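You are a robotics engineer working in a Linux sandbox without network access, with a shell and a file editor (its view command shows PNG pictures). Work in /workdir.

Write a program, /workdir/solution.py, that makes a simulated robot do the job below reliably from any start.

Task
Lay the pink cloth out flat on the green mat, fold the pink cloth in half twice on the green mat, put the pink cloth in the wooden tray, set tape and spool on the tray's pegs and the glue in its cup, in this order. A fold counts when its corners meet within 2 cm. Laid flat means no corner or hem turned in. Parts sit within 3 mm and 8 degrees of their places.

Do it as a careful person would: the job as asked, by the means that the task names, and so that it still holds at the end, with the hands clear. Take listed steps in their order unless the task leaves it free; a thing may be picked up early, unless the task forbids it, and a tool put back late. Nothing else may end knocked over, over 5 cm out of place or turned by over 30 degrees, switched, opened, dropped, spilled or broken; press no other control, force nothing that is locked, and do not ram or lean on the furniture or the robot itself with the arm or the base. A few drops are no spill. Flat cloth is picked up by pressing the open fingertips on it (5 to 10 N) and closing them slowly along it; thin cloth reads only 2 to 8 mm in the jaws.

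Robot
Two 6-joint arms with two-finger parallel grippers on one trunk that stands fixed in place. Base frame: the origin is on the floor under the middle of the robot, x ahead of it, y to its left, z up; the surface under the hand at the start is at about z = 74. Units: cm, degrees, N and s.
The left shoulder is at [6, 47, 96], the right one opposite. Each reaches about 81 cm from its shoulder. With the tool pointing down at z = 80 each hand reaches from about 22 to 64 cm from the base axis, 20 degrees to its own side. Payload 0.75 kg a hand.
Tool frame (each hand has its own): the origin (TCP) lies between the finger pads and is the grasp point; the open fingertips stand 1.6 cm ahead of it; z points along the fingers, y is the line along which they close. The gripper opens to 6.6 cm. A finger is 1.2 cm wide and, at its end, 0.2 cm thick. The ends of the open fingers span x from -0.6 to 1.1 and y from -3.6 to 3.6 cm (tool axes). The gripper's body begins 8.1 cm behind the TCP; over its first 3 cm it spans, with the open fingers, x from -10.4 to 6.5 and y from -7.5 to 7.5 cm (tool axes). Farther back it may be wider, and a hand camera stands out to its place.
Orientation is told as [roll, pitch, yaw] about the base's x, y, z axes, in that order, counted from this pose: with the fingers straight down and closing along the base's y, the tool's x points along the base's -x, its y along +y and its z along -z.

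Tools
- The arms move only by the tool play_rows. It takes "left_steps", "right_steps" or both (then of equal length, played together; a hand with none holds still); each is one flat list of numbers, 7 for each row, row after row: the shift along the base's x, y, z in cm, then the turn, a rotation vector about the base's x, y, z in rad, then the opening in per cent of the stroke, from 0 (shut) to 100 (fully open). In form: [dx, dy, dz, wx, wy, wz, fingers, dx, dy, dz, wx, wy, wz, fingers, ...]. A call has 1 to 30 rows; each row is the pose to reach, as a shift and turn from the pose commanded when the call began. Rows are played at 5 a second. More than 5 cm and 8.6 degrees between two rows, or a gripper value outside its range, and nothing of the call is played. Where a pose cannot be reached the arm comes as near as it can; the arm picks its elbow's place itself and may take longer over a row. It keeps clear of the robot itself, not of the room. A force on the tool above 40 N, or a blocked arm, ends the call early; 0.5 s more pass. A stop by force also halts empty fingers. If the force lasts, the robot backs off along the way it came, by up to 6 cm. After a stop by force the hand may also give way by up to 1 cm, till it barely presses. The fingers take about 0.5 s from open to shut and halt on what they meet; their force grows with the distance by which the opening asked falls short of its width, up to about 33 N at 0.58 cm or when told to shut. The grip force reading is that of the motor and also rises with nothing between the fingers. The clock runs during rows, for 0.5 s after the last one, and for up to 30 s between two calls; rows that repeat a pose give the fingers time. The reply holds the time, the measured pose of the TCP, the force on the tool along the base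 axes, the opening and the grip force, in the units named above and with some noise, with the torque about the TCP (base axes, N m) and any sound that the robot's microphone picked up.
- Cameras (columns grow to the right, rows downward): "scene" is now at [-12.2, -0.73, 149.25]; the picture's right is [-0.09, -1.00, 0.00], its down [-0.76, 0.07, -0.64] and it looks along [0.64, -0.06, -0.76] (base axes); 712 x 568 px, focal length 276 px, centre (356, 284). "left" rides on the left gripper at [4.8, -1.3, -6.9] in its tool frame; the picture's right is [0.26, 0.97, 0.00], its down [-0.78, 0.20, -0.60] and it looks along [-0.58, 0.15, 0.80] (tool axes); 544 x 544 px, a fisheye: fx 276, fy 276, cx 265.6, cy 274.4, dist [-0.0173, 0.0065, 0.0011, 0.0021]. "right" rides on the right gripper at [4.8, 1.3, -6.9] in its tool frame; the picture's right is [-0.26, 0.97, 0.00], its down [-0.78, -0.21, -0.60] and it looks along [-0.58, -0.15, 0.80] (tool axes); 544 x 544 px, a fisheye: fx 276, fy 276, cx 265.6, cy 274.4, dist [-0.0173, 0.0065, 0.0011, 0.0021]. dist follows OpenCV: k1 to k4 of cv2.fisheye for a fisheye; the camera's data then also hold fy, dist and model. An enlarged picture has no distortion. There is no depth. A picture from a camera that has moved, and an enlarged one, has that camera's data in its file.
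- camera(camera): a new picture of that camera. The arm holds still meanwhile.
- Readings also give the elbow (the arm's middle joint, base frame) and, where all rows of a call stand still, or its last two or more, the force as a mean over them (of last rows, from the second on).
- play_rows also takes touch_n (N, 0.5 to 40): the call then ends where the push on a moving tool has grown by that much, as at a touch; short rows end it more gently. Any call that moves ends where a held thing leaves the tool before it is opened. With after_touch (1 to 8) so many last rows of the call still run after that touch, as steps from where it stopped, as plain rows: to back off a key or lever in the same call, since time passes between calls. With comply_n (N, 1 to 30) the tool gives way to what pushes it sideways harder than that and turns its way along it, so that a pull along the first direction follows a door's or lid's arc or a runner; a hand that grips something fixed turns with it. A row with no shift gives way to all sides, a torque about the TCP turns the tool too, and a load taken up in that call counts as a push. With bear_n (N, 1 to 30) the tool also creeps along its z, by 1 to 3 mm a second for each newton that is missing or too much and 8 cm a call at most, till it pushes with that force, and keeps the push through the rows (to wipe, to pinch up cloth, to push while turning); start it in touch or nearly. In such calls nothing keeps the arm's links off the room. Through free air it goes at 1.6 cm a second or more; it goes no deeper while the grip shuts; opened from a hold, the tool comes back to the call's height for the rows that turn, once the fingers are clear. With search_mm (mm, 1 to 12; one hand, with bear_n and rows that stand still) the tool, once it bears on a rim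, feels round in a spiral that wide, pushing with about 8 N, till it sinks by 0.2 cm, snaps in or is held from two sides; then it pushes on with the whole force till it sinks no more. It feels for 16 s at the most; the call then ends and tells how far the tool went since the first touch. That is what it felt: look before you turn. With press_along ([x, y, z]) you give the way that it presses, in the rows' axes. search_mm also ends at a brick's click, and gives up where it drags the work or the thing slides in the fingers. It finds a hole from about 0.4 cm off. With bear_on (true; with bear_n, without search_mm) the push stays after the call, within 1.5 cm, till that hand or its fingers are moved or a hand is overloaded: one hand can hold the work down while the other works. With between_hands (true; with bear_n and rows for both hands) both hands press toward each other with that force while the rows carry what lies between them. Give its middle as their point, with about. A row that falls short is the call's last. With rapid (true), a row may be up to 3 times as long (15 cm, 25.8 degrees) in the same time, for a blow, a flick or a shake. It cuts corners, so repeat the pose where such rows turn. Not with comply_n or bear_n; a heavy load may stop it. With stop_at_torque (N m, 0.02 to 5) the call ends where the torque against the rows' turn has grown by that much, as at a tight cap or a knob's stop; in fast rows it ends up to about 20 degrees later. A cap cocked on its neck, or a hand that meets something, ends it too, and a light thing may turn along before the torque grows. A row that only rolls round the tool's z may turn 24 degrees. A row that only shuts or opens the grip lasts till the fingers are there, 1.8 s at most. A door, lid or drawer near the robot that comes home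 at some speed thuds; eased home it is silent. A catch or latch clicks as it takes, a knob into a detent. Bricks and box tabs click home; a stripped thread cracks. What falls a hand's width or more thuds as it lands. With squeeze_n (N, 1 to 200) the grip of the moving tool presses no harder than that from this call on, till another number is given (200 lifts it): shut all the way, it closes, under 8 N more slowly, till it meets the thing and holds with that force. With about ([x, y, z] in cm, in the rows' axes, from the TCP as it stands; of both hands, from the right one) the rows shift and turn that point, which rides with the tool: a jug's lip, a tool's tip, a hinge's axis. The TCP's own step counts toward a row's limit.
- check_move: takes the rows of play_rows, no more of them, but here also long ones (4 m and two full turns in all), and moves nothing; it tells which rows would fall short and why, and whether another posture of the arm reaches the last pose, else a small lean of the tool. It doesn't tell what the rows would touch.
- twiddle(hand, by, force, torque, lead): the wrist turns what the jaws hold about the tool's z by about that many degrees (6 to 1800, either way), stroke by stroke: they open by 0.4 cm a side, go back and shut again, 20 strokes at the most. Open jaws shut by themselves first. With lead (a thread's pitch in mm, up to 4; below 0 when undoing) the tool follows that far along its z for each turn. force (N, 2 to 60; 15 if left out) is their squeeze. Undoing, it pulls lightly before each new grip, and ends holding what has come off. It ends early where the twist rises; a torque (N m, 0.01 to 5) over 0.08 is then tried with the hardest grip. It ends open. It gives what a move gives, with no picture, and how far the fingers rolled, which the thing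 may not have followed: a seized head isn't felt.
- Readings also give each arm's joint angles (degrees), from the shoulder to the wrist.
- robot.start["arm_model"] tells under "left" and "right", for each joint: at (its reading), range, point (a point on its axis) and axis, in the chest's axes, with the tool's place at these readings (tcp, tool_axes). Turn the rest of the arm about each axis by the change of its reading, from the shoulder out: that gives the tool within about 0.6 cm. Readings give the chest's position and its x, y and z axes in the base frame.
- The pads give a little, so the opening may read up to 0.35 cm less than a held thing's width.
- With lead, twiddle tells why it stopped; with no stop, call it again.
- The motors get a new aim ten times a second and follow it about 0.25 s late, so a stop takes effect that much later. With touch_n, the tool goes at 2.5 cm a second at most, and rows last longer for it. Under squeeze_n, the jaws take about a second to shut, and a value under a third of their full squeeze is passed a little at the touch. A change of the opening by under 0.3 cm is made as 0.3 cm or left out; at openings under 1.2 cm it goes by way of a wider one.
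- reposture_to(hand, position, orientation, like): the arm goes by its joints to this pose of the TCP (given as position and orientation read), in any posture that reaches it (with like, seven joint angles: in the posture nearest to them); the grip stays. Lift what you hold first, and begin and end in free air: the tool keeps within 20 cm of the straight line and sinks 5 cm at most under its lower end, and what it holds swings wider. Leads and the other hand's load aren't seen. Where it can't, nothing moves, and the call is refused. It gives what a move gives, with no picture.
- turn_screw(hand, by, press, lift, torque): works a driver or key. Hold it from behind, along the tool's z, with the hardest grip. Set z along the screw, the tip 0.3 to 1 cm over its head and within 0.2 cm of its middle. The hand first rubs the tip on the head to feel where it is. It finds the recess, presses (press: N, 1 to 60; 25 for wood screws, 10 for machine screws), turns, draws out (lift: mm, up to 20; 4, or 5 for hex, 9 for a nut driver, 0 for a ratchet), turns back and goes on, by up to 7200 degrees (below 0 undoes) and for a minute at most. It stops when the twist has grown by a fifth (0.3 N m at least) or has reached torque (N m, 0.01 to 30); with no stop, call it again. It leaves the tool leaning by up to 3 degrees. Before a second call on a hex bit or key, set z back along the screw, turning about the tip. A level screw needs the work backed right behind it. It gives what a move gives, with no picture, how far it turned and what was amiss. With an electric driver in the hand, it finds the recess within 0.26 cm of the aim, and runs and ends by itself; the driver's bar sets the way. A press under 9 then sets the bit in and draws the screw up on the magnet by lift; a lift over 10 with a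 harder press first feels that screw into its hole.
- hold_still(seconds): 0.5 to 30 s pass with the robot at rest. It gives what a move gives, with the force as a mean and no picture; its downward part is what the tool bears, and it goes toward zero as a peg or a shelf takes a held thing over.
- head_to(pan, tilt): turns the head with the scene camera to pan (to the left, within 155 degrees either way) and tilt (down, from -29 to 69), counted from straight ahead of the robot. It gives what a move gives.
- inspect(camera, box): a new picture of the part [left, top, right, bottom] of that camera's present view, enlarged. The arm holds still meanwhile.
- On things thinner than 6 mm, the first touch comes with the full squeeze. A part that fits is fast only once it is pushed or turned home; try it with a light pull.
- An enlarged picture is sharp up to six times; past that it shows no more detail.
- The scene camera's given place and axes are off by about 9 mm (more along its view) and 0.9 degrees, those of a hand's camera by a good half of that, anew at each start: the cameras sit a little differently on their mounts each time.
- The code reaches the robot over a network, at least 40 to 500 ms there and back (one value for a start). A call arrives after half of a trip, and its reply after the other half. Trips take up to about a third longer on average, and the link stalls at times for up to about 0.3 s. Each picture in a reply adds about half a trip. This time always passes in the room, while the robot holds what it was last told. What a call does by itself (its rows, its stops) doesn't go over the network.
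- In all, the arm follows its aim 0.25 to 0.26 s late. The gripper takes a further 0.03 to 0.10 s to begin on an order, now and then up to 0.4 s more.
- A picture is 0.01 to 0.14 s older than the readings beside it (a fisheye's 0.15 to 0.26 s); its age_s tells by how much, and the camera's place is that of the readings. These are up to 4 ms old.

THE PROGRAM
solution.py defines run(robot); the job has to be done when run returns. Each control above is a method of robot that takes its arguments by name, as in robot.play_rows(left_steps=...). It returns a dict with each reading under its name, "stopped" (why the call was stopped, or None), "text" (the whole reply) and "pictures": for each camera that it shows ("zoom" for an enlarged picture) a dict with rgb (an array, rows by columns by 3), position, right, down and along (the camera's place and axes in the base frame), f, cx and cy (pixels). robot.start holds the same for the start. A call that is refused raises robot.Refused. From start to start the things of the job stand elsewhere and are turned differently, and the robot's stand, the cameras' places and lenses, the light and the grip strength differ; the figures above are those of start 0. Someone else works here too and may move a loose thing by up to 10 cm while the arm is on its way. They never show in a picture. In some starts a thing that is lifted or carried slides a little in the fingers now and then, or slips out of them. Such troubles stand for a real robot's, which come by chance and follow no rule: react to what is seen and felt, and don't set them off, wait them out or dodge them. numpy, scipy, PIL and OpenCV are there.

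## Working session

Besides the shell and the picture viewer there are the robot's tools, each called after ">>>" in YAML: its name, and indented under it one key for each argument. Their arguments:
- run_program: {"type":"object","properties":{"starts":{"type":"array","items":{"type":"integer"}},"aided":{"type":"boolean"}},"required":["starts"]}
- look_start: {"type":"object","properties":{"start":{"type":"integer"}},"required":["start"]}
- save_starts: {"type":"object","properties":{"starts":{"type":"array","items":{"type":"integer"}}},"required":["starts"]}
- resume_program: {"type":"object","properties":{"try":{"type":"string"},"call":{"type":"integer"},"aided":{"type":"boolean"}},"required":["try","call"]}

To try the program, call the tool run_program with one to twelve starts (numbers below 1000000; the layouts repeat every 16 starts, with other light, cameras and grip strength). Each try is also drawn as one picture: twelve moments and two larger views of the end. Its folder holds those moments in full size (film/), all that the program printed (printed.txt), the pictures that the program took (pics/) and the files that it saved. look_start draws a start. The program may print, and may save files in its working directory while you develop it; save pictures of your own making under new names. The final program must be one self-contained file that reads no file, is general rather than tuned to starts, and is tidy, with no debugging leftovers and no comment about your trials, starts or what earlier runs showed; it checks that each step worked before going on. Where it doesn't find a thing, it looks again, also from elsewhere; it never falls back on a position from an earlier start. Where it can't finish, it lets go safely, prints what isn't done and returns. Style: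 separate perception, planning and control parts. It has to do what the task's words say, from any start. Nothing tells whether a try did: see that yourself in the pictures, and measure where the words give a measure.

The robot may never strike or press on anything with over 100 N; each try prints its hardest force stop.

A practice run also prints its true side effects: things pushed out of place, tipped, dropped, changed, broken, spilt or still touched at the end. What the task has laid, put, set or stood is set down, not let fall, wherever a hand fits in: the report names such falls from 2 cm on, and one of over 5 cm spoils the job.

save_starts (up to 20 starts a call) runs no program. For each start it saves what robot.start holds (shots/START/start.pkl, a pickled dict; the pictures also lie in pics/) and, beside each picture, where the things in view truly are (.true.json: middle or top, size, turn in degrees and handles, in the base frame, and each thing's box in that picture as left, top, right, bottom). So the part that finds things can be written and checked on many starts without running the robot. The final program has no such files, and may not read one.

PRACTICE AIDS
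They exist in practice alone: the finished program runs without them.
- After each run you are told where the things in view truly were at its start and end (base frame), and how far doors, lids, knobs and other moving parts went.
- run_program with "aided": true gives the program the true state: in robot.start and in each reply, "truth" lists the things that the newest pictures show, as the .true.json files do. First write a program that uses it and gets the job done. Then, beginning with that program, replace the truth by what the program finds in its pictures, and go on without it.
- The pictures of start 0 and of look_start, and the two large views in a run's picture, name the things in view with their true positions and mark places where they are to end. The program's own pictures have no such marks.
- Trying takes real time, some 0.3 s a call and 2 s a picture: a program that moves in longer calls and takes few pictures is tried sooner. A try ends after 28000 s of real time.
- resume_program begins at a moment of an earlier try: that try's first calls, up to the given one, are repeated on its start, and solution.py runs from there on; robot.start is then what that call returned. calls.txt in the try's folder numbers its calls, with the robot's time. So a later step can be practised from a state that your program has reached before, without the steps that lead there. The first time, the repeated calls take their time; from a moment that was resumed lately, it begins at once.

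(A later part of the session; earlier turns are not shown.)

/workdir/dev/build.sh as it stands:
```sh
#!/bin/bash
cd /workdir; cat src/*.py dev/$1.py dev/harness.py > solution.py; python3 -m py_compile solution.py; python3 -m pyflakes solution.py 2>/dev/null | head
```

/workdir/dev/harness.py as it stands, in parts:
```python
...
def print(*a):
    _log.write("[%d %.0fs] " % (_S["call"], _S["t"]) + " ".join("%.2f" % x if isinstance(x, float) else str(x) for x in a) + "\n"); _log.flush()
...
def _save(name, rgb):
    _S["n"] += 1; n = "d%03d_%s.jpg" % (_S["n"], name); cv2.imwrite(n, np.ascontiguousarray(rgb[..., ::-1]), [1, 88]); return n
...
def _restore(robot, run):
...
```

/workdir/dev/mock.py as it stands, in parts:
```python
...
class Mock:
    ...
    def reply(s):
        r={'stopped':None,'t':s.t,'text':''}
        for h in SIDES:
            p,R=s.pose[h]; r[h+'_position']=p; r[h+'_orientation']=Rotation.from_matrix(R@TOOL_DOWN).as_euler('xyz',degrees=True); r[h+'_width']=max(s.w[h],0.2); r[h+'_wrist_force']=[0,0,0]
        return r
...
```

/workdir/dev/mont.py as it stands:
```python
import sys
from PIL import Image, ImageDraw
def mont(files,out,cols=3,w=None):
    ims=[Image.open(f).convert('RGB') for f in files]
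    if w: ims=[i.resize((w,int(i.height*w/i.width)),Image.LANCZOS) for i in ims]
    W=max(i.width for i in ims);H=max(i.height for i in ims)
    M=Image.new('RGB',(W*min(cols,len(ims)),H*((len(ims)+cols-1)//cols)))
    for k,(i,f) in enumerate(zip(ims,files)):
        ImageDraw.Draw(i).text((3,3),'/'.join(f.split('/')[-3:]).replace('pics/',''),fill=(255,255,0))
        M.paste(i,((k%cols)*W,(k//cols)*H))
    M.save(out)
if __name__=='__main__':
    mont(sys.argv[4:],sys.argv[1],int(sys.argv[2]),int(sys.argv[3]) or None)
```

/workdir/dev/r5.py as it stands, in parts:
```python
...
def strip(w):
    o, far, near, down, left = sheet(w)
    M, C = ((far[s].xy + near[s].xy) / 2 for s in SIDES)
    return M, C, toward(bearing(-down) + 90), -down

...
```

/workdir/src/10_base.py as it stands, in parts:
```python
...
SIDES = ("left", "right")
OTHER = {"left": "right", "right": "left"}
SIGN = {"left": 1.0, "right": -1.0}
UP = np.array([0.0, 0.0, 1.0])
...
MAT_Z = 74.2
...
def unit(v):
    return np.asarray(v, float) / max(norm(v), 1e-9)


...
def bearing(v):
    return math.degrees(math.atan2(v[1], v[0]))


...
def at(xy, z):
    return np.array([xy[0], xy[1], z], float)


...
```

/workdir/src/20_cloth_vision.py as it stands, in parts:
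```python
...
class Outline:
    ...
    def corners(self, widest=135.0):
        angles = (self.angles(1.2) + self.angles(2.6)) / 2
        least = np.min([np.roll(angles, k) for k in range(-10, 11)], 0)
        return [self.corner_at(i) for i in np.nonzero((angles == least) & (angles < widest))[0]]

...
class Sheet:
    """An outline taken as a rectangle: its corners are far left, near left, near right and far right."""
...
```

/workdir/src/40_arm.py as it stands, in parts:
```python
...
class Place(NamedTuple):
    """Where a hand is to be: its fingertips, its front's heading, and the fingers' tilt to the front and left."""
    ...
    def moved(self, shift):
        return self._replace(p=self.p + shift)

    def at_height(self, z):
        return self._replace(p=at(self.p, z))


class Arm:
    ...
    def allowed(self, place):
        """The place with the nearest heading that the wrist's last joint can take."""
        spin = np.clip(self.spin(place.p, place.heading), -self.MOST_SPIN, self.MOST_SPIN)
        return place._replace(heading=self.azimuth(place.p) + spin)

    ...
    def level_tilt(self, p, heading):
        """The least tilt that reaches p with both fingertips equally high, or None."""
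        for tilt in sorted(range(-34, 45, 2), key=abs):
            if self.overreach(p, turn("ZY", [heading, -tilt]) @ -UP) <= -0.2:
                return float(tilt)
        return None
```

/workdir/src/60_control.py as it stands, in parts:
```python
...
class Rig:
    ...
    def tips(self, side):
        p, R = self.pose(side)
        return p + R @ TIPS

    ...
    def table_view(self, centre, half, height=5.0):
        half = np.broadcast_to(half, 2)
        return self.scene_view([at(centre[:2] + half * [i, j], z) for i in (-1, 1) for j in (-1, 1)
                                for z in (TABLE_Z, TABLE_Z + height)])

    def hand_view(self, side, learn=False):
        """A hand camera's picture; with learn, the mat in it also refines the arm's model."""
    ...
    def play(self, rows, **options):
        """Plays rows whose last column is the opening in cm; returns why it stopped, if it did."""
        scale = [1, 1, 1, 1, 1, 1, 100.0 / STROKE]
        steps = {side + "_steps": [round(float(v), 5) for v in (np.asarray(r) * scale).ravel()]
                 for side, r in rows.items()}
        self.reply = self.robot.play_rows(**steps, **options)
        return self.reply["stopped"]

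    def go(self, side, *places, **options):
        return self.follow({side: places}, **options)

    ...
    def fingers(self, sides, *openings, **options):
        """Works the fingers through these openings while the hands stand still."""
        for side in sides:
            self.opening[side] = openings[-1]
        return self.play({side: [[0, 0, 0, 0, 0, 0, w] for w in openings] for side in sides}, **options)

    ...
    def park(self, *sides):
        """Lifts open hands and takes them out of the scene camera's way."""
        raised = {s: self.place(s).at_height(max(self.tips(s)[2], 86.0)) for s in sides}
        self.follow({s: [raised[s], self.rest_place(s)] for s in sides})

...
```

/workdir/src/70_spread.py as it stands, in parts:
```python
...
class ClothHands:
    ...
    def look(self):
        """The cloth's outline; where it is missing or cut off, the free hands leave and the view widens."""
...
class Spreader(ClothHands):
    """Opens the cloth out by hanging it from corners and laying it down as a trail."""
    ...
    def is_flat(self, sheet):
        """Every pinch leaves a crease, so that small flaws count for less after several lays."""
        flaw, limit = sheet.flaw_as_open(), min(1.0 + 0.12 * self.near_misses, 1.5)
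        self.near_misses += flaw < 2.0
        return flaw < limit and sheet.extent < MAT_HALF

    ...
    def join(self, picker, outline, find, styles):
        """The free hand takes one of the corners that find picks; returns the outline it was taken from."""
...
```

View /tmp/m.png

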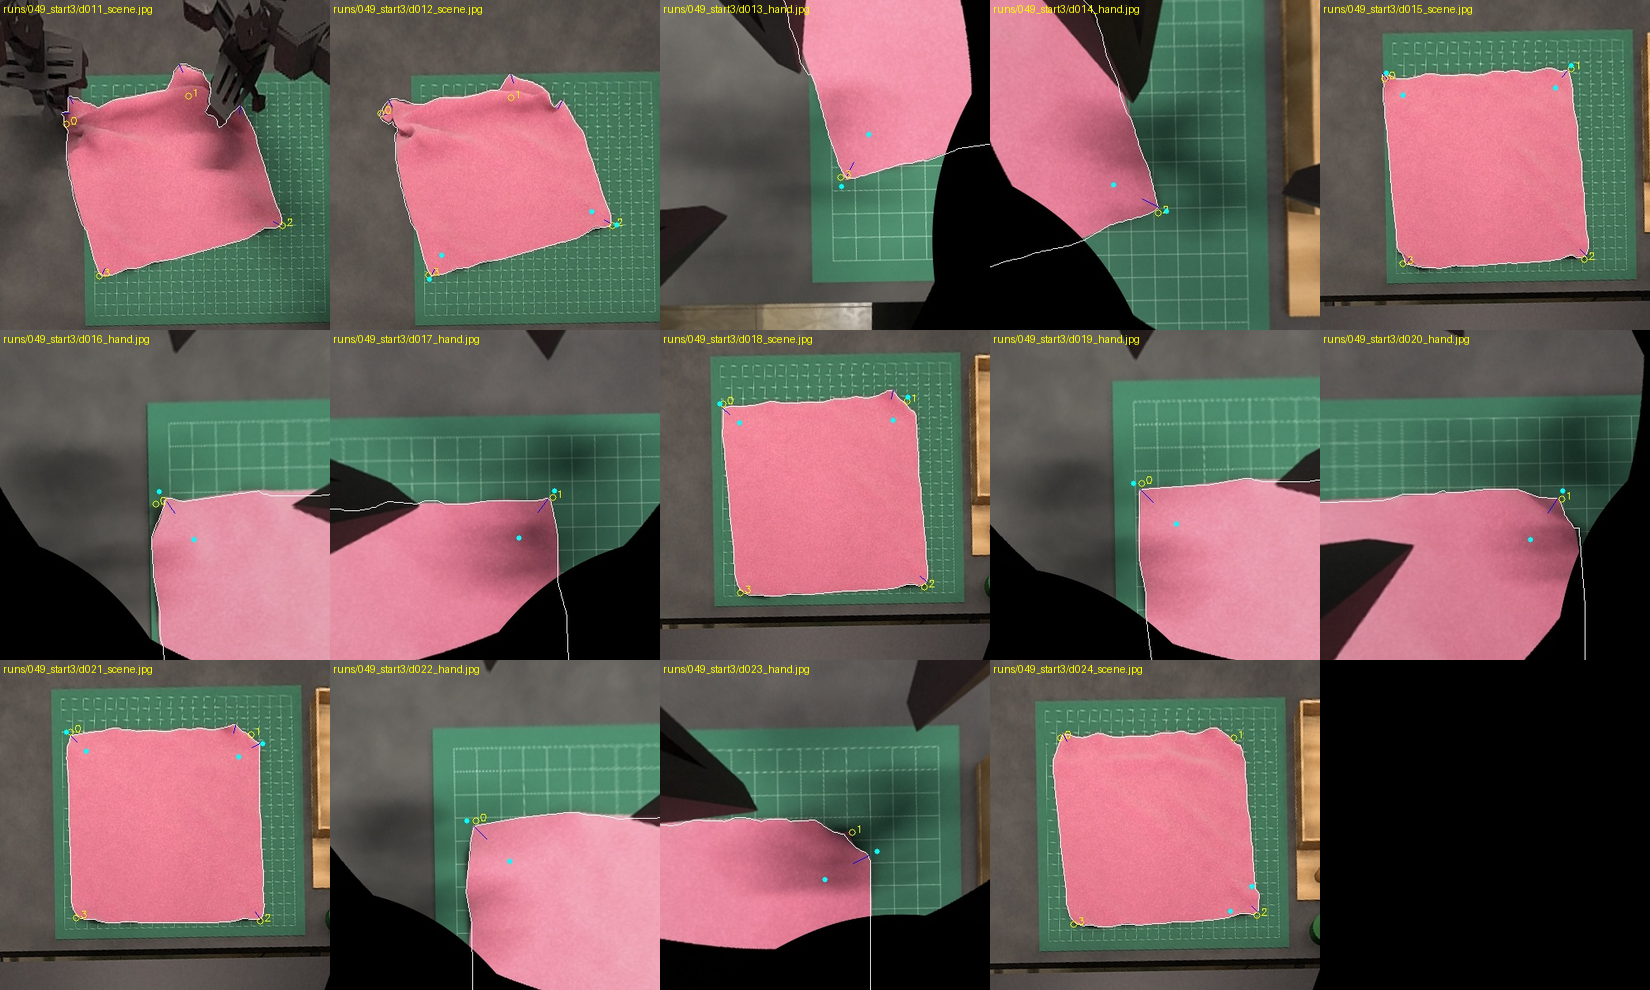

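```bash
cd /workdir; grep -n "^def \|^class \|\"\"\"" dev/r2.py dev/r3.py dev/r4.py dev/r5.py dev/r6.py | cut -c1-170; tail -12 dev/r6.py; ls runs | tr '\n' ' ' | sed 's/_start/:/g' | cut -c1-900; sed -n '95,100p' runs/049_start3/calls.txt | cut -c1-150
```

```text
dev/r2.py:1:def run(robot):
dev/r3.py:2:def edge_pinch(arm, point, inward, width=6.0, off=0.6):
dev/r3.py:3:    """Across an edge; the inner finger stays where it is."""
dev/r3.py:12:def fold_path(w, targets, apex, roll=0.0, back=None, z=1.0):
dev/r3.py:21:def fold1(w, variant):
dev/r3.py:49:def fold2(w, variant):
dev/r3.py:61:def run(robot):
dev/r4.py:2:def edge_pinch(arm, point, inward, width=6.0, off=0.6, side=None):
dev/r4.py:3:    """Across an edge; the inner finger stays where it is."""
dev/r4.py:12:def fold_path(w, targets, apex, roll=0.0, z=1.0):
dev/r4.py:21:def both(rig, *shifts, **k):
dev/r4.py:24:def fold1(w, kind, inset=1.8, width=6.0):
dev/r4.py:60:def tilted(arm, middle, heading, tilt, swing, width):
dev/r4.py:64:def sheet(w):
dev/r4.py:68:def inboard(w, inset=8.0, width=6.0, roll=0.0, z=1.5):
dev/r4.py:80:def diag_pinch(arm, corner, inward, width):
dev/r4.py:83:def layfold(w, width=5.0):
dev/r4.py:97:def twist(w, width=5.0):
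dev/r4.py:106:def hv(rig, side, name="hv"):
dev/r4.py:110:def study(w, width=6.0, inset=1.8):
dev/r4.py:123:def gaps():
dev/r4.py:127:def mid1(w, inset=1.6, end=47.0, roll=30.0, drag=6.0):
dev/r4.py:146:def mid2(w, drag=6.0, roll=30.0, force=8.0, shift=0.0):
dev/r4.py:159:def bar(rig):
dev/r4.py:166:def go2(rig, *steps, **k):
dev/r4.py:169:def mid2b(w, head=180.0, tilt=-15.0, force=8.0, inset=(1.8, 1.8), way=120.0, end=(46.0, -4.0), drag=6.0, roll=25.0):
dev/r4.py:183:def xpin(arm, point, inward, depth, off=0.8):
dev/r4.py:186:def flip2(w, depth=5.4, force=8.0, s="right", apex=10.0, roll=0.0, z=1.5, shift=0.0, pics=False):
dev/r4.py:202:def study2(w, inset=1.0, force=8.0, width=6.0, tilt=0.0, s="right", ops=(4.0, 2.0, 1.0, 0.0), **k):
dev/r4.py:212:def scoop(w, roll=45.0, force=5.0, width=3.0, inset=2.0, steps=(2.0, 2.0, 2.0)):
dev/r4.py:225:def scoop1(w, s, point, way, roll=35.0, width=3.5, run=4.0, force=2.0, front=1, pics=True, rise=0.0):
dev/r4.py:226:    """front=1: the hand's front is to the right of way"""
dev/r4.py:240:def flip3(w, inset=3.0, s="right"):
dev/r4.py:248:def carry(w, u=0.5, roll=40.0, run=4.5, rise=0.0, drag=6.0, s="right"):
dev/r4.py:259:def run(robot):
dev/r5.py:2:def edge_pinch(arm, point, inward, width=6.0, off=0.6, side=None):
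dev/r5.py:3:    """Across an edge; the inner finger stays where it is."""
dev/r5.py:12:def both(rig, *shifts, **k):
dev/r5.py:15:def tilted(arm, middle, heading, tilt, swing, width):
dev/r5.py:19:def sheet(w):
dev/r5.py:23:def hv(rig, side, name="hv"):
dev/r5.py:27:def gaps():
dev/r5.py:31:def bar(rig):
dev/r5.py:38:def go2(rig, *steps, **k):
dev/r5.py:41:def xpin(arm, point, inward, depth, off=0.8):
dev/r5.py:44:def scoop1(w, s, point, way, roll=35.0, width=3.5, run=4.0, force=2.0, front=1, pics=True, rise=0.0):
dev/r5.py:45:    """front=1: the hand's front is to the right of way"""
dev/r5.py:60:def mid1(w, inset=1.6, end=37.0, yl=7.0, roll=30.0, drag=5.0):
dev/r5.py:75:def wide(rig, name="wide", c=(42.0, 0.0), half=(20.0, 26.0)):
dev/r5.py:78:def scoop2(w, s, point, way, roll=35.0, tilt=20.0, width=3.5, run=4.0, force=2.0, front=-1):
dev/r5.py:86:def aimed(p, fingers, closing):
dev/r5.py:91:def peel(w, inset=2.2, h=11.0, move=(3.0, 2.0), **k):
dev/r5.py:107:def layfold(w, x0=31.0, y=-3.0, tl=20.0, tr=40.0, roll=25.0):
dev/r5.py:122:def mid1r(w, inset=1.6, m1=(44.5, -14.0), way=180.0, roll=30.0, drag=4.5):
dev/r5.py:137:def strip(w):
dev/r5.py:142:def ridge(w, inset=0.9, tilt=25.0, hs=((3, 0), (6, 0), (9, 0))):
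dev/r5.py:150:def fold2(w, inset=0.9, h=7.5, tl=28.0, zl=0.8, along=14.0, way=160.0, end=(41.0, -11.0), drag=5.0, roll=25.0, pics=False, skew=0.0, top=17.5, stretch=0.0, 
dev/r5.py:178:def carry(w, z=7.0, roll=40.0, run=4.5, tray=(55.7, -45.1), over=1.0):
dev/r5.py:190:def gaps2(w):
dev/r5.py:193:def run(robot):
dev/r6.py:2:def hv(rig, side, name="hv"):
dev/r6.py:6:def wide(rig, name="wide", c=(45.0, -5.0), half=(24.0, 24.0), h=10.0):
dev/r6.py:9:def hem_pinch(arm, outline, corner, along, inward, width, inset):
dev/r6.py:21:def relay(w, width=4.6, inset=0.9, xn=29.5, y=-5.5, x0=69.0, zl=3.5, pull=1.0, pics=False, speed=2.5, force=3.0, stretch=False, out=1.0):
dev/r6.py:51:def tip_pinch(arm, c, depth, off=1.0):
dev/r6.py:56:def relay2(w, depth=3.2, xn=29.5, y=-5.5, x0=69.0, zl=2.5, pics=False, speed=2.5, diag=0.0, on=3.0):
dev/r6.py:79:def drag(w, which, shift, inset=2.5, out=1.0, force=3.0, width=1.5):
dev/r6.py:89:def relay3(w, kind, size=4.2, xn=30.0, y=-3.0, x0=74.0, zl=2.5, pics=False, speed=2.5, tilt=30.0, slide=0.3):
dev/r6.py:120:def fin(w):
dev/r6.py:123:def run(robot):
        rig.press({s: np.array([-2.0, SIGN[s] * 1.5]) for s in SIDES}, 3.0, size)
    else:
        rig.play({s: [[-3 * u, SIGN[s] * 3 * u, 0, 0, 0, 0, wd] for u, wd in ((0.1, 1.0), (0.3, 2.5), (0.6, 4.0), (1.0, 4.0))] for s in SIDES})
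        for s in SIDES: rig.opening[s] = 4.0
    w.grips.clear(); rig.park(*SIDES)

def fin(w):
    Sheet(w.look(), w.rig.mat).is_flat()

def run(robot):
    q = open("/workdir/dev/queue").read().strip().split("\n"); open("/workdir/dev/queue", "w").write("\n".join(q[1:]))
    rig = _restore(robot, "009"); w = Spreader(rig); print(q[0]); eval(q[0])
002:0 003:0 003:1 003:2 003:4 004:3 004:5 004:8 005:3 005:5 006:0 006:1 006:2 006:3 006:4 006:5 007:3 008:0 008:1 008:2 008:3 008:4 008:5 008:6 008:7 009:0 009:1 009:10 009:11 009:2 009:3 009:4 009:5 009:6 009:7 009:8 009:9 010:7 011:7 012:7 013:7 014:7 015:7 016:7 017:7 018:7 019:7 020:7 021:7 022:7 023:7 024:7 025:7 026:7 027:7 028:7 029:7 030:7 031:7 032:7 033:7 034:7 035:7 036:7 037:7 038:7 039:7 040:7 041:7 042:0 042:1 042:3 042:9 043:0 043:1 043:4 043:5 043:7 043:8 044:10 044:11 044:12 044:13 044:14 044:15 044:2 044:3 044:4 044:5 044:6 044:9 045:6 046:6 047:6 048:7 049:0 049:1 049:10 049:11 049:2 049:3 049:4 049:5 049:6 049:7 049:8 049:9 
95 253.0 s play_rows
96 257.3 s play_rows
97 257.6 s inspect
98 262.2 s play_rows
99 262.4 s camera
100 262.9 s camera
```

```bash
cd /workdir; cat > dev/r7.py <<'E'

def hv(rig, side, name="hv"):
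    v = rig.hand_view(side); _save(name, v.rgb); return v

def wide(rig, name="wide", c=(45.0, -5.0), half=(24.0, 24.0), h=10.0):
    _save(name, rig.table_view(np.array(c), half, h).rgb)

def fin(w):
    w.rig.park(*SIDES); s = Sheet(w.look(), w.rig.mat); w.is_flat(s); return s

def touch(rig, side, xy, heading, width, tilt=None):
    arm = rig.arms[side]
    place = arm.allowed(Place(at(xy, MAT_Z + 0.8), heading))
    place = place._replace(tilt=arm.level_tilt(at(xy, MAT_Z + 3), place.heading) or 0.0)
    now = rig.place(side)
    rig.go(side, now.at_height(max(now.p[2], MAT_Z + 6)), place.moved(5 * UP), place, opening=width, settle=1)

def hold(rig, side, xy, force=5.0):
    touch(rig, side, xy, -SIGN[side] * 0.0, 3.0)
    rig.fingers([side], *[3.0] * 10, bear_n=force, press_along=[0, 0, -1], bear_on=True)

def wipe(rig, side, xy, inward, force=3.0, depth=7.0, width=0.0):
    h = bearing(inward) + 90.0
    h = min((h, h - 180.0, h + 180.0), key=abs)
    touch(rig, side, xy + depth * inward, h, width)
    n = 12; shares = np.r_[np.zeros(10), np.linspace(0, 1, n + 1)[1:], 1, 1]
    rig.play({side: np.c_[np.outer(shares, -(depth + 1.0) * inward), np.zeros((len(shares), 4)), np.full(len(shares), width)]}, bear_n=force, press_along=[0, 0, -1])
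    print("  wiped", side, rig.tips(side) - at(xy, MAT_Z), rig.reply[side + "_wrist_force"])
    rig.go(side, rig.place(side).moved(5 * UP))

def iron(w, force=3.0, depth=7.0, width=0.0):
    rig = w.rig; s = Sheet(w.look(), rig.mat); c = s.corners.mean(0)
    for side, ks in (("right", (2, 3)), ("left", (0, 1))):
        hold(rig, OTHER[side], c + [0, -SIGN[side] * 6.0], force + 2)
        for k in ks: wipe(rig, side, s.corners[k], unit(c - s.corners[k]), force, depth, width)
        rig.park(*SIDES)

def closeups(w):
    rig = w.rig; s = Sheet(w.look(), rig.mat)
    for k in (0, 3, 1, 2):
        v = rig.table_view(s.corners[k], 6.0, 2.0); _save("zoom%d" % k, v.rgb)

def run(robot):
    q = open("/workdir/dev/queue").read().strip().split("\n"); open("/workdir/dev/queue", "w").write("\n".join(q[1:]))
    rig = _restore(robot, "049"); w = Spreader(rig); print(q[0]); eval(q[0])
E
dev/build.sh r7; echo 'fin(w), closeups(w), iron(w), fin(w), closeups(w), iron(w, 8.0), fin(w)' > dev/queue
```

```text
(no output)
```

>>> resume_program:
  try: "049_start3"
  call: 97
  aided: true

```text
start 3: the program ran to its end; ended at 400 s after 55 calls; force stops 0; side effects: none; picture: runs/050_start3/film.png
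truly, at the start (base frame, cm): pink cloth middle [55.5, 30.5, 76.4], its own corners [[46.3, 37.8, 74.1], [49.5, 27.9, 76.2], [46.9, 21.9, 74.4], [62.0, 33.1, 77.7]], 19% lying open; green mat top [49.0, -10.0, 74.2], turned -90.0 degrees; wooden tray top [56.0, -47.0, 74.5], turned -90.0 degrees; narrow green tape roll middle [28.9, -39.4, 74.8], turned -175.0 degrees; copper wire spool middle [28.7, -46.6, 76.0], turned 172.0 degrees; small white glue bottle middle [39.8, -63.7, 78.7], turned 152.0 degrees; wooden tray middle [51.5, -47.0, 75.7], turned -90.0 degrees
truly, at the end (base frame, cm): pink cloth middle [40.6, -5.5, 74.4], its own corners [[56.7, 11.1, 74.5], [57.1, -22.6, 74.3], [23.5, -19.3, 74.0], [24.3, 10.7, 74.9]], 86% lying open; green mat top [49.0, -10.0, 74.2], turned -90.0 degrees; wooden tray top [56.0, -47.0, 74.5], turned -90.0 degrees; narrow green tape roll middle [28.9, -39.4, 74.8], turned -175.0 degrees; copper wire spool middle [28.7, -46.6, 76.0], turned 172.0 degrees; small white glue bottle middle [39.8, -63.7, 78.7], turned 152.0 degrees; wooden tray middle [51.5, -47.0, 75.7], turned -90.0 degrees
```

```bash
cd /workdir; grep -v " look " runs/050_start3/log.txt | cut -c1-250; python3 dev/mont.py /tmp/m.png 5 320 runs/050_start3/d00{1,3,4,5,6,8}* runs/050_start3/d01{0,1,2,3,5}*
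```

```text
[1 259s] fin(w), closeups(w), iron(w), fin(w), closeups(w), iron(w, 8.0), fin(w)
[3 260s]   flat? False flaw 1.55 cover 0.990 sides [34.77 34.79 35.   35.17] diag [49.87 48.92] dents [0.21 0.5  1.63 0.37] cham [0.64 1.38 0.77 2.17] ext 21.3 TRUE open 0.98 sides [34.6 33.4 34.  33.5] z [0.  0.7 0.8 0. ]
[11 271s]    pull ['left'] span 52.2 [[-3.4, 4.2, 8.0], [3.5, 1.3, 0.6]] [3.04, 3.96]
[13 280s]   wiped right [-0.33 -0.06  0.07] [7.2, 8.3, 6.1]
[16 289s]   wiped right [-2.38  1.83  0.25] [1.1, 0.0, 2.3]
[20 302s]    pull ['right'] span 64.1 [[2.4, 0.3, -0.7], [-3.0, -1.3, 7.5]] [2.96, 2.98]
[22 312s]   wiped left [-0.86 -0.62  0.22] [-14.2, 4.7, 4.4]
[25 323s]   wiped left [0.49 0.06 0.1 ] [8.7, -9.0, 6.4]
[29 329s]   flat? False flaw 1.60 cover 0.930 sides [33.27 33.7  35.22 34.4 ] diag [46.63 49.88] dents [0.89 0.77 0.31 0.45] cham [-0.31  0.81  0.24  2.14] ext 23.7 TRUE open 0.92 sides [32.5 33.4 34.3 34.1] z [0.6 0.9 0.8 0. ]
[37 339s]    pull ['left'] span 51.8 [[-1.6, 3.2, 10.6], [3.5, -0.5, 0.6]] [2.96, 3.0]
[39 348s]   wiped right [-0.25  0.04  0.04] [5.9, 10.3, 11.0]
[42 360s]   wiped right [-0.67  2.    0.05] [-16.7, -1.9, 11.5]
[46 372s]    pull ['right'] span 62.8 [[-0.2, -0.8, -2.4], [0.6, -0.2, 9.9]] [3.0, 2.98]
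[48 382s]   wiped left [-1.27 -1.9   0.29] [-13.8, 3.4, 9.5]
[51 393s]   wiped left [ 0.8  -0.31  0.1 ] [9.1, -12.9, 9.3]
[55 400s]   flat? False flaw 3.43 cover 0.864 sides [30.54 32.4  33.48 34.61] diag [44.57 47.97] dents [0.45 1.87 0.67 1.14] cham [0.05 0.2  0.93 1.73] ext 25.5 TRUE open 0.86 sides [32.4 30.  33.8 33.7] z [ 0.2  0.6 -0.3  0. ]
[55 400s] real time 767
```

View /tmp/m.png

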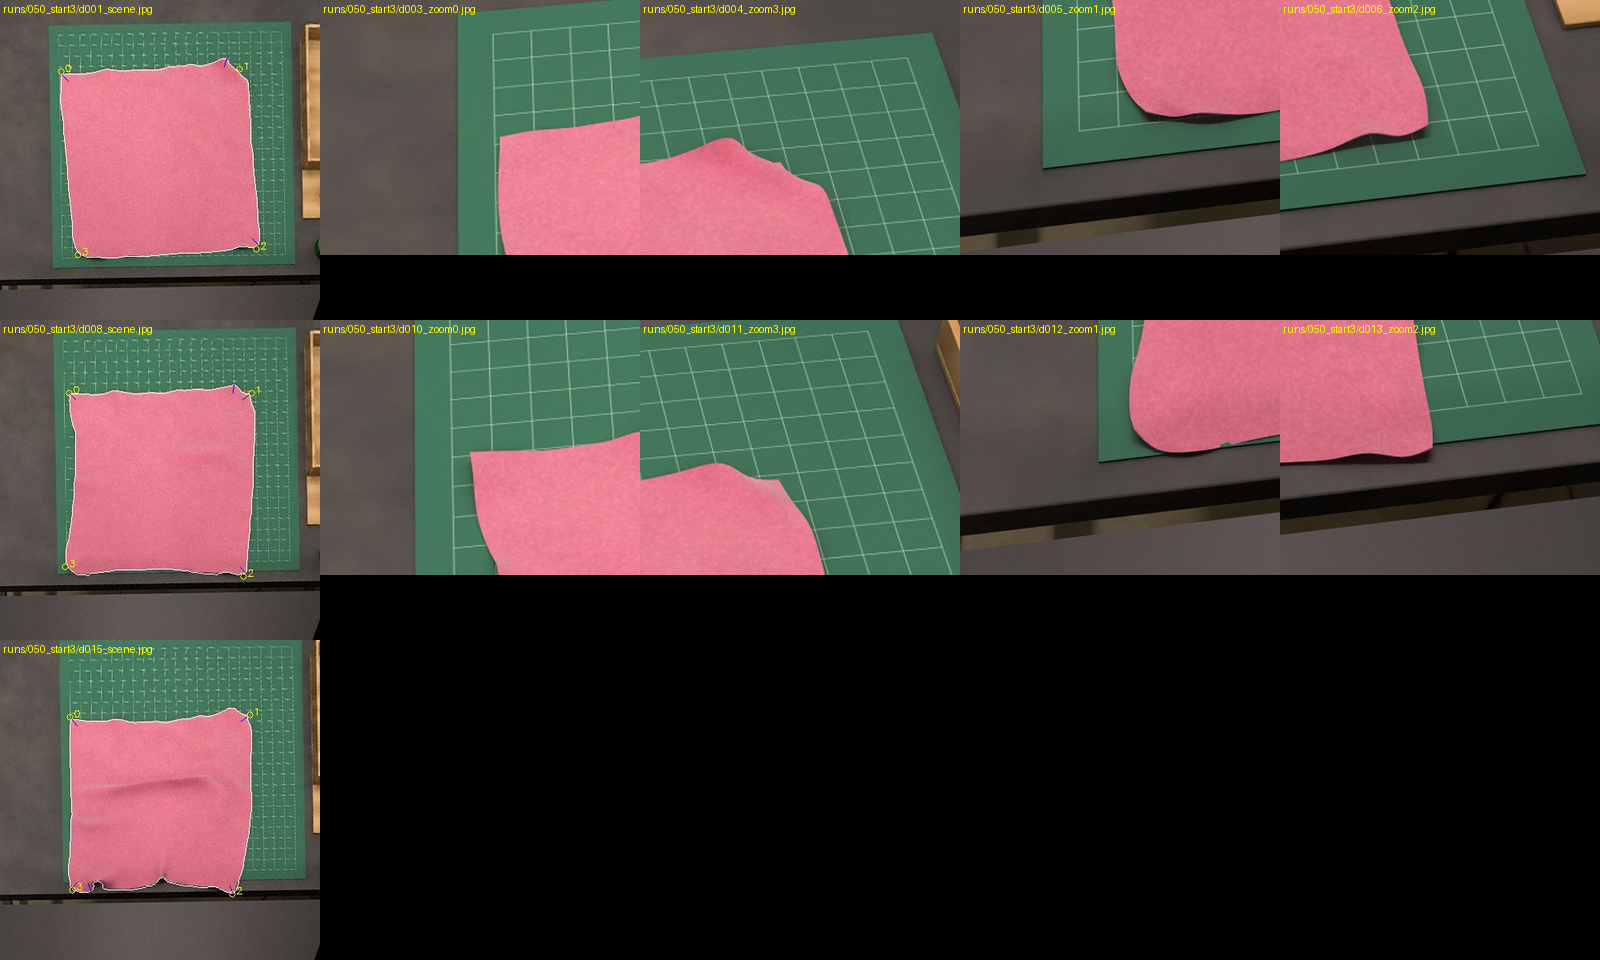

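```bash
cd /workdir; sed -n 89,113p dev/r6.py | cut -c1-220; for r in 045_start6 046_start6 047_start6 048_start7; do head -1 runs/$r/log.txt | cut -c1-220; grep "look" runs/$r/log.txt | awk '{printf "%s ", $NF}'; echo; done; for r in runs/01[0-9]_start7 runs/02[0-9]_start7; do echo -n "${r:5:3} "; head -1 $r/log.txt | cut -c8-110; done
```

```text
def relay3(w, kind, size=4.2, xn=30.0, y=-3.0, x0=74.0, zl=2.5, pics=False, speed=2.5, tilt=30.0, slide=0.3):
    rig = w.rig; o = w.look(); sh = Sheet(o, rig.mat); sh.is_flat(); ends = {"left": sh.corners[1], "right": sh.corners[2]}; print("RELAY", kind, size)
    def plan(s, c):
        arm = rig.arms[s]
        if kind in ("planar", "tip"):
            width = size + 0.8; swing = -SIGN[s] * 90 if kind == "planar" else SIGN[s] * 90
            return pinch_at(arm, c.xy + c.inward * (width / 2 - 0.8), bearing(c.inward) + swing, swing, width)._replace(slide=c.inward * width * slide)
        return pinch_at(arm, c.xy + c.inward * (size / 2 + 1.2), bearing(c.inward), 0, size)
    if not w.take(o, ends, plan): w.release(*SIDES); return
    span = norm(rig.tips("left") - rig.tips("right")); g = (size / 2 + 1.2 if kind == "diag" else size) * 0.707; L = CLOTH - g; print("span %.1f" % span)
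    span = CLOTH - 2 * (size * 0.707 + 0.85) + 1.0 if kind == "diag" else CLOTH - 2 * g + 0.5
    picked = dict(rig.aim)
    def places(x, yy, z, u=1.0):
        hang = {"planar": (90.0, tilt), "tip": (-45.0, 0.0), "diag": (0.0, 0.0)}[kind]
        return {s: Place(np.array([x, yy + SIGN[s] * span / 2, MAT_Z + z]), picked[s].heading + u * wrap(-SIGN[s] * hang[0] - picked[s].heading), u * hang[1]) for s in SIDES}
    def go(*steps, **k): rig.follow({s: [x[s] for x in steps] for s in SIDES}, **k)
    m = (rig.tips("left") + rig.tips("right")) / 2
    go(places(m[0] + 2, m[1], 12, 0.3), places(45, y, L + 3), settle=2 * pics)
    if pics: wide(rig, c=(45, -5), half=(10, 22), h=35.0)
    x1 = xn + g
    go(places(x0, 0.0, L + 2.5), settle=4)
    go(places(x0 - 2, 0.0, L - 1.0), places(x1 + 10, y, zl + 4.0, 0.6), places(x1, y, zl, 0.0), speed=speed)
    if pics: wide(rig)
    if kind == "diag":
        go(places(x1 - 1, y, 0.8, 0.0), speed=1.0)
[1 165s] relay(w,pics=True),relay(w,4.5,-0.7,pics=True),fin(w)
0.91 0.91 0.89 
[1 165s] relay(w,pull=4.0),relay(w,3.0,pull=4.0,pics=True),relay(w,3.6,pull=3.0,zl=2.0,out=2.0),fin(w)
0.91 0.86 0.84 0.32 
[1 165s] drag(w,(1,2),(-3,0)),relay2(w,pics=True),relay2(w,diag=4.0),drag(w,(1,2),(-3,0)),fin(w)
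0.91 0.92 0.93 0.91 0.91 
[1 163s] relay3(w,"planar",pics=True),relay3(w,"tip",pics=True),relay3(w,"diag",4.5,pics=True),fin(w)
0.96 0.98 0.99 0.94 
010 ] fold1(w,"A")
011 ] fold1(w,"B")
012 ] fold1(w,"C",6.5)
013 ] inboard(w)
014 ] layfold(w)
015 ] twist(w)
016 ] layfold(w,6.0)
017 ] twist(w,6.0)
018 ] study(w)
019 ] mid1(w), mid2(w)
020 ] mid2b(w)
021 ] flip2(w,5.4,pics=True)
022 ] flip2(w,4.0,pics=True)
023 ] flip2(w,3.0,pics=True)
024 ] study2(w,1.0,8.0)
025 ] study2(w,1.0,18.0)
026 ] study2(w,1.0,3.0)
027 ] scoop(w,48.0)
028 ] scoop(w,25.0)
029 ] flip3(w,3.0)
```

```bash
cd /workdir; for n in 010 011 012 013 014 015 016 017 019 020 021 022 023 029 030 031 032 033 034 035 036 037 038; do r=runs/${n}_start7; echo "$n $(head -1 $r/log.txt | cut -d']' -f2- | cut -c1-70) | $(grep ' look ' $r/log.txt | tail -1 | sed 's/.*cover//' | cut -c1-120)"; done; python3 dev/mont.py /tmp/m.png 6 280 $(for n in 010 011 012 013 014 016 017 021 022 023 029 030; do ls runs/${n}_start7/d*scene.jpg | tail -1; done)
```

```text
010  fold1(w,"A") |  0.45 [[26.2, 11.6, 75.6], [27.7, -21.1, 74.5], [22.0, -22.2, 73.5], [27.7, 11.4, 74.3]] 0.46
011  fold1(w,"B") |  0.48 [[26.3, 9.9, 74.3], [26.8, -19.2, 76.1], [31.5, -23.4, 74.8], [31.0, 11.5, 74.5]] 0.49
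012  fold1(w,"C",6.5) |  0.97 [[62.1, 11.6, 74.7], [60.3, -21.9, 74.3], [27.6, -23.8, 74.7], [26.6, 10.9, 74.3]] 0.96
013  inboard(w) |  0.46 [[61.4, 12.2, 74.9], [59.3, -21.1, 74.3], [51.3, -21.3, 75.0], [55.8, 7.4, 74.9]] 0.48
014  layfold(w) |  0.97 [[62.1, 11.6, 74.7], [60.3, -21.9, 74.3], [27.6, -23.8, 74.7], [26.6, 10.9, 74.3]] 0.96
015  twist(w) |  0.97 [[62.1, 11.6, 74.7], [60.3, -21.9, 74.3], [27.6, -23.8, 74.7], [26.6, 10.9, 74.3]] 0.96
016  layfold(w,6.0) |  0.97 [[62.1, 11.6, 74.7], [60.3, -21.9, 74.3], [27.6, -23.8, 74.7], [26.6, 10.9, 74.3]] 0.96
017  twist(w,6.0) |  0.97 [[62.1, 11.6, 74.7], [60.3, -21.9, 74.3], [27.6, -23.8, 74.7], [26.6, 10.9, 74.3]] 0.96
019  mid1(w), mid2(w) |  0.28 [[40.0, 4.8, 74.3], [43.1, -10.9, 75.7], [31.9, -10.4, 74.3], [31.4, -5.6, 74.3]] 0.27
020  mid2b(w) |  0.11 [[34.8, -9.3, 74.3], [32.0, -15.4, 74.8], [21.5, -8.2, 76.9], [21.6, -7.8, 79.8]] 0.13
021  flip2(w,5.4,pics=True) |  0.25 [[31.0, 11.0, 74.3], [35.8, 8.3, 75.3], [35.0, 13.3, 74.3], [31.1, 10.6, 74.4]] 0.26
022  flip2(w,4.0,pics=True) |  0.32 [[31.0, 10.5, 74.3], [31.4, -12.4, 74.8], [33.4, 12.7, 74.3], [31.1, 10.2, 74.4]] 0.32
023  flip2(w,3.0,pics=True) |  0.31 [[31.0, 10.6, 74.3], [31.3, -13.0, 75.1], [39.3, 9.9, 74.6], [31.0, 10.2, 74.4]] 0.32
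029  flip3(w,3.0) |  0.25 [[31.2, 12.6, 74.3], [31.4, 10.4, 75.0], [32.6, 12.6, 74.8], [31.3, 12.3, 74.4]] 0.27
030  flip3(w,6.0) |  0.33 [[30.9, 13.6, 74.3], [30.0, -10.7, 74.6], [32.9, 17.6, 74.8], [30.9, 13.2, 74.4]] 0.33
031  carry(w,0.5) |  0.27 [[31.1, 3.1, 74.3], [32.6, 1.5, 74.7], [33.2, 2.5, 74.5], [30.6, 3.3, 74.5]] 0.28
032  carry(w,0.3,rise=2.0) |  0.24 [[27.8, 0.6, 74.3], [28.5, -1.0, 74.7], [28.6, 1.0, 74.4], [27.8, 0.6, 74.4]] 0.24
033  mid1(w), peel(w) |  0.27 [[47.9, 4.5, 74.3], [52.1, -29.3, 74.4], [52.6, -29.8, 74.3], [47.6, 4.3, 74.3]] 0.41
034  peel(w), layfold(w) |  0.27 [[41.1, -1.5, 75.7], [38.2, -1.5, 75.1], [33.0, -1.9, 74.6], [35.1, -2.0, 75.2]] 0.26
035  mid1r(w), ridge(w) |  0.48 [[27.9, -0.2, 74.8], [63.2, -1.7, 74.3], [62.8, -1.9, 74.3], [27.7, -1.8, 74.3]] 0.50
036  fold2(w) |  0.26 [[34.9, 2.5, 74.3], [38.0, -0.1, 74.2], [33.3, 0.1, 74.3], [34.4, 2.0, 74.4]] 0.25
037  fold2(w, h=6.0, skew=35.0, drag=9.0, end=(43.0, -13.0), top=16.5) |  0.25 [[38.0, 2.0, 74.4], [36.7, 1.2, 74.3], [35.0, -0.4, 74.3], [39.8, 1.7, 74.3]] 0.25
038  fold2(w, h=6.0, skew=0.0, drag=10.0, end=(40.0, -14.0), stretch=0.8,  |  0.25 [[37.8, 2.5, 74.3], [37.5, 2.0, 74.3], [36.8, 0.8, 74.3], [37.7, 2.0, 74.5]] 0.27
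```

View /tmp/m.png

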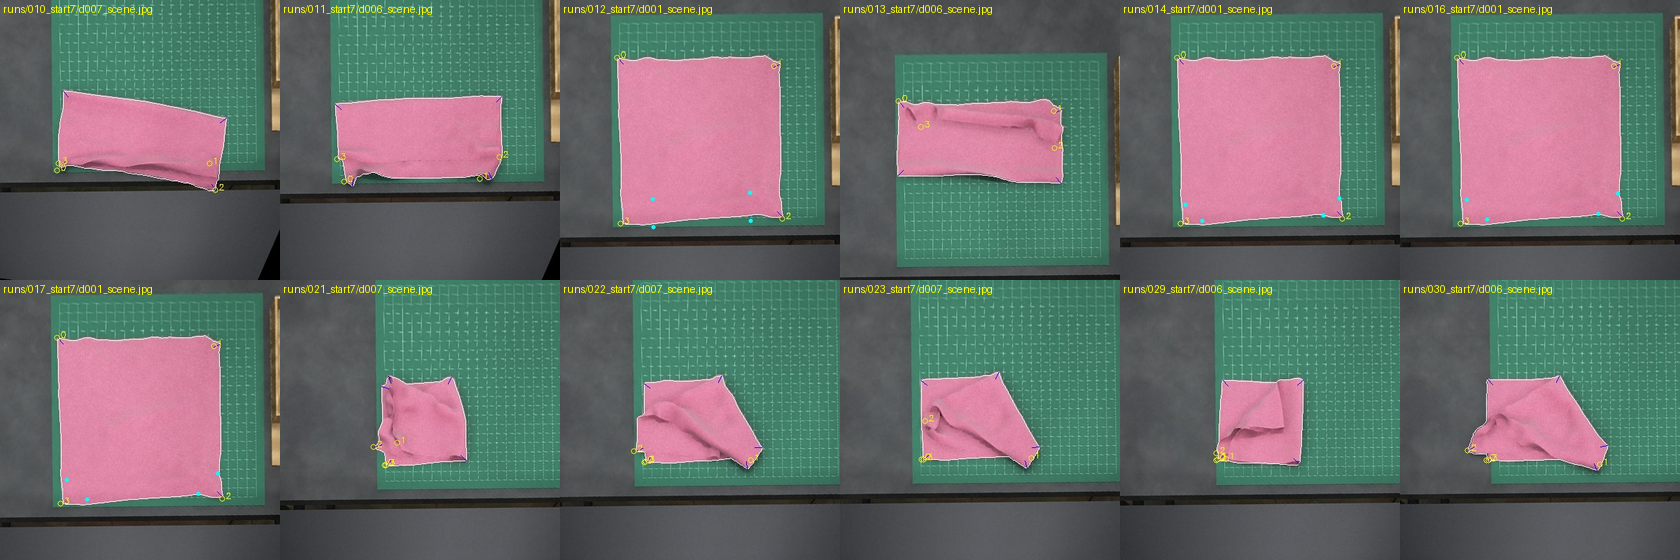

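```bash
cd /workdir; sed -n '31,40p;60,74p;150,177p' dev/r5.py | cut -c1-240; head -1 runs/038_start7/log.txt; sed -n '/F_FOLD_ONCE/,/folded/p' runs/049_start7/log.txt | head -14 | cut -c1-220
```

```text
def bar(rig):
    l, r = (rig.tips(s)[:2] for s in SIDES); way0 = bearing(l - r); span = norm(l - r); aims = dict(rig.aim)
    def places(middle, z, way, span=span, roll=0.0):
        return {s: rig.arms[s].allowed(Place(at(np.asarray(middle) + SIGN[s] * toward(way) * span / 2, z), aims[s].heading + way - way0, aims[s].tilt,
                  roll * np.sign(toward(aims[s].heading + 90 - way0) @ toward(90)))) for s in SIDES}
    return places, (l + r) / 2, way0

def go2(rig, *steps, **k):
    rig.follow({s: [x[s] for x in steps] for s in SIDES}, **k)

def mid1(w, inset=1.6, end=37.0, yl=7.0, roll=30.0, drag=5.0):
    rig = w.rig; o, far, near, down, left = sheet(w)
    pins = {s: pinch_at(rig.arms[s], (near[s].xy + far[s].xy) / 2 - SIGN[s] * left * inset, bearing(-SIGN[s] * left), 0, 6.0) for s in SIDES}
    rig.follow({s: [p.place.moved(8 * UP)] for s, p in pins.items()}, opening=6.0)
    rig.pinch(pins); w.grips.update(pins)
    both(rig, 3 * UP, speed=1.5); print([rig.width(s) for s in SIDES])
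    pair = Pair(rig, o); y = yl - 17.5; x0 = end + 14.5 + drag
    pair.follow(pair.places(pair.middle, MAT_Z + 18.0), pair.places(np.array([x0, y]), MAT_Z + 17.5), settle=3, speed=2.5)
    low = pair.places(np.array([end, y]), MAT_Z + 1.0)
    low = {s: p._replace(roll=SIGN[s] * roll) for s, p in low.items()}
    pair.follow({s: p.moved([7, 0, 2.5]) for s, p in low.items()}, low, speed=2.0, settle=1)
    rig.fingers(SIDES, 2.5); both(rig, np.array([-2.5, 0, 2.5]), np.array([-2.5, 0, 8]), speed=1.5)
    rig.follow({s: [rig.place(s)._replace(roll=0.0)] for s in SIDES})
    w.release(*SIDES); w.look(); gaps()

def fold2(w, inset=0.9, h=7.5, tl=28.0, zl=0.8, along=14.0, way=160.0, end=(41.0, -11.0), drag=5.0, roll=25.0, pics=False, skew=0.0, top=17.5, stretch=0.0, speed=2.0):
    rig = w.rig; o, far, near, down, left = sheet(w); s = "right"
    C, M = ((x["left"].xy + x["right"].xy) / 2 for x in (far, near)); e = toward(bearing(far["left"].xy - far["right"].xy) + 90)
    C = o.farthest(lambda p: -(p - C) @ e - 3 * np.abs(cross2(e, p - C))).xy
    p = pinch_at(rig.arms[s], C + e * inset, bearing(-e), 0, 6.0)
    rig.go(s, p.place.moved(8 * UP), opening=6.0); rig.pinch({s: p}); w.grips[s] = p
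    rig.go(s, p.place.moved(at(e * 0, h)), speed=1.5, settle=2); print(rig.width(s))
    o, far, near, down, left = sheet(w); gaps(); mid = (near["left"].xy + near["right"].xy) / 2; R = rig.tips(s)[:2]; e = unit(mid - R); print("mid", mid, R)
    spot = Place(at(R + e * math.sqrt(along ** 2 - (h - zl) ** 2 * 0.5), MAT_Z + zl), bearing(-e), tl)
    rig.go("left", spot.moved(at(e * 3, 14)), spot.moved(at(e * 3, 6)), opening=STROKE, settle=1)
    if pics: hv(rig, "left")
    rig.go("left", spot, speed=1.5, settle=1); rig.reach("left", spot, 0.25); print("left err", rig.tips("left") - spot.p)
    if pics: hv(rig, "left")
    rig.fingers(["left"], *np.linspace(5.5, 0, 6), 0.0); print("width", rig.width("left")); w.grips["left"] = None
    if pics: hv(rig, "left"); wide(rig)
    c = np.array(_truth("pink cloth")["own_corners"])[:, :2] + _S["shift"]; print("corner distances", np.linalg.norm(c - rig.tips("left")[:2], axis=1))
    L, R = rig.tips("left"), rig.tips("right"); span = along + stretch; way0 = bearing(L - R) % 360; aims = dict(rig.aim); end = np.array(end)
    def places(m, z, wy, r=0.0):
        return {s: Place(at(m + SIGN[s] * toward(wy) * span / 2, MAT_Z + z), aims[s].heading + wy - way0, aims[s].tilt, r) for s in SIDES}
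    m = (L + R)[:2] / 2; back = toward(way - 90 + skew); m0 = end + back * (14.5 + drag)
    go2(rig, places(m, h + 2, way0), places(m, top + (2 if top > 15 else 0), way0), places(m0, top, way), settle=3, speed=2.5); print([rig.width(s) for s in SIDES])
    wide(rig, c=(40, 0), half=(16, 16)); gaps()
    go2(rig, places(end + (drag + 2) * back, 4.0, way, roll), places(end, 1.2, way, roll), speed=speed, settle=1)
    if pics: wide(rig); gaps()
    rig.fingers(SIDES, 2.5); both(rig, at(-2.5 * back, 2.5), at(-2.5 * back, 8), speed=1.5)
    rig.follow({s: [rig.place(s)._replace(roll=0.0).moved(np.array([0, SIGN[s] * 12, 4]))] for s in SIDES})
    w.release(*SIDES); w.look(); gaps(); wide(rig, c=(45, -5), half=(16, 16))

[1 204s] fold2(w, h=6.0, skew=0.0, drag=10.0, end=(40.0, -14.0), stretch=0.8, top=16.5)
[63 151s] F_FOLD_ONCE span 85.8 way 90 [3.95, 4.0]
[68 162s]     pressed [('left', array([44.27, 11.36, 74.26]), [-1.5, 0.7, 8.5]), ('right', array([ 45.35, -20.42,  74.38]), [-1.2, 0.5, 8.2])]
[70 167s]     pressed [('left', array([44.88, 10.46, 74.29]), [-3.2, 4.1, 9.2]), ('right', array([ 45.64, -20.78,  74.37]), [-2.1, -0.3, 9.1])]
[72 172s]     pressed [('left', array([44.01, 11.55, 74.31]), [-1.9, 1.9, 8.7])]
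[74 178s]     pressed [('left', array([44.87, 10.56, 74.3 ]), [-2.0, 1.7, 8.6])]
[75 187s]   pinch left [44.62 10.9 ] head -90 tilt 0 swing 0.00 err [ 0.17 -0.52  0.08] roll 0.4 w 0.23 F [-5.7, 6.3, 8.3]
[75 187s]   pinch right [ 45.63 -20.37] head 90 tilt 0 swing 0.00 err [ 0.06 -0.45  0.19] roll -0.0 w 0.26 F [-4.4, -2.0, 8.8]
[76 188s] F_LAY span 31.6 way 91 [0.23, 0.21]
[82 204s]   look d014_scene.jpg cover 0.50 [[34.1, 12.0, 74.4], [32.2, 10.8, 75.3], [32.0, -24.2, 74.5], [32.3, -22.5, 74.4]] 0.50
[82 204s]   folded? 1 flaw 1.06 cover 0.499 sides [17.18 36.06 17.48 35.12] diag [39.24 39.92] dents [0.22 0.43 0.   0.13] cham [0.07 1.53 0.66 0.12] ext 21.7 TRUE gap 2.4 rel [[2.1, 0.3, 0.1], [0.2, -0.9, 1.0], [-0.0, -
[165 429s] F_FOLD_ONCE span 85.7 way 90 [3.98, 3.95]
[170 441s]     pressed [('left', array([44.23, 11.49, 74.3 ]), [-2.2, 2.9, 8.4]), ('right', array([ 45.12, -20.91,  74.34]), [-1.6, -1.3, 7.4])]
[172 446s]     pressed [('left', array([44.02, 10.59, 74.29]), [-4.8, 4.7, 8.2]), ('right', array([ 45.17, -20.45,  74.35]), [-1.6, -1.5, 7.7])]
[174 451s]     pressed [('left', array([44.89, 11.22, 74.31]), [-3.2, 3.0, 8.0]), ('right', array([ 45.46, -20.05,  74.38]), [-0.9, -0.6, 9.3])]
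```

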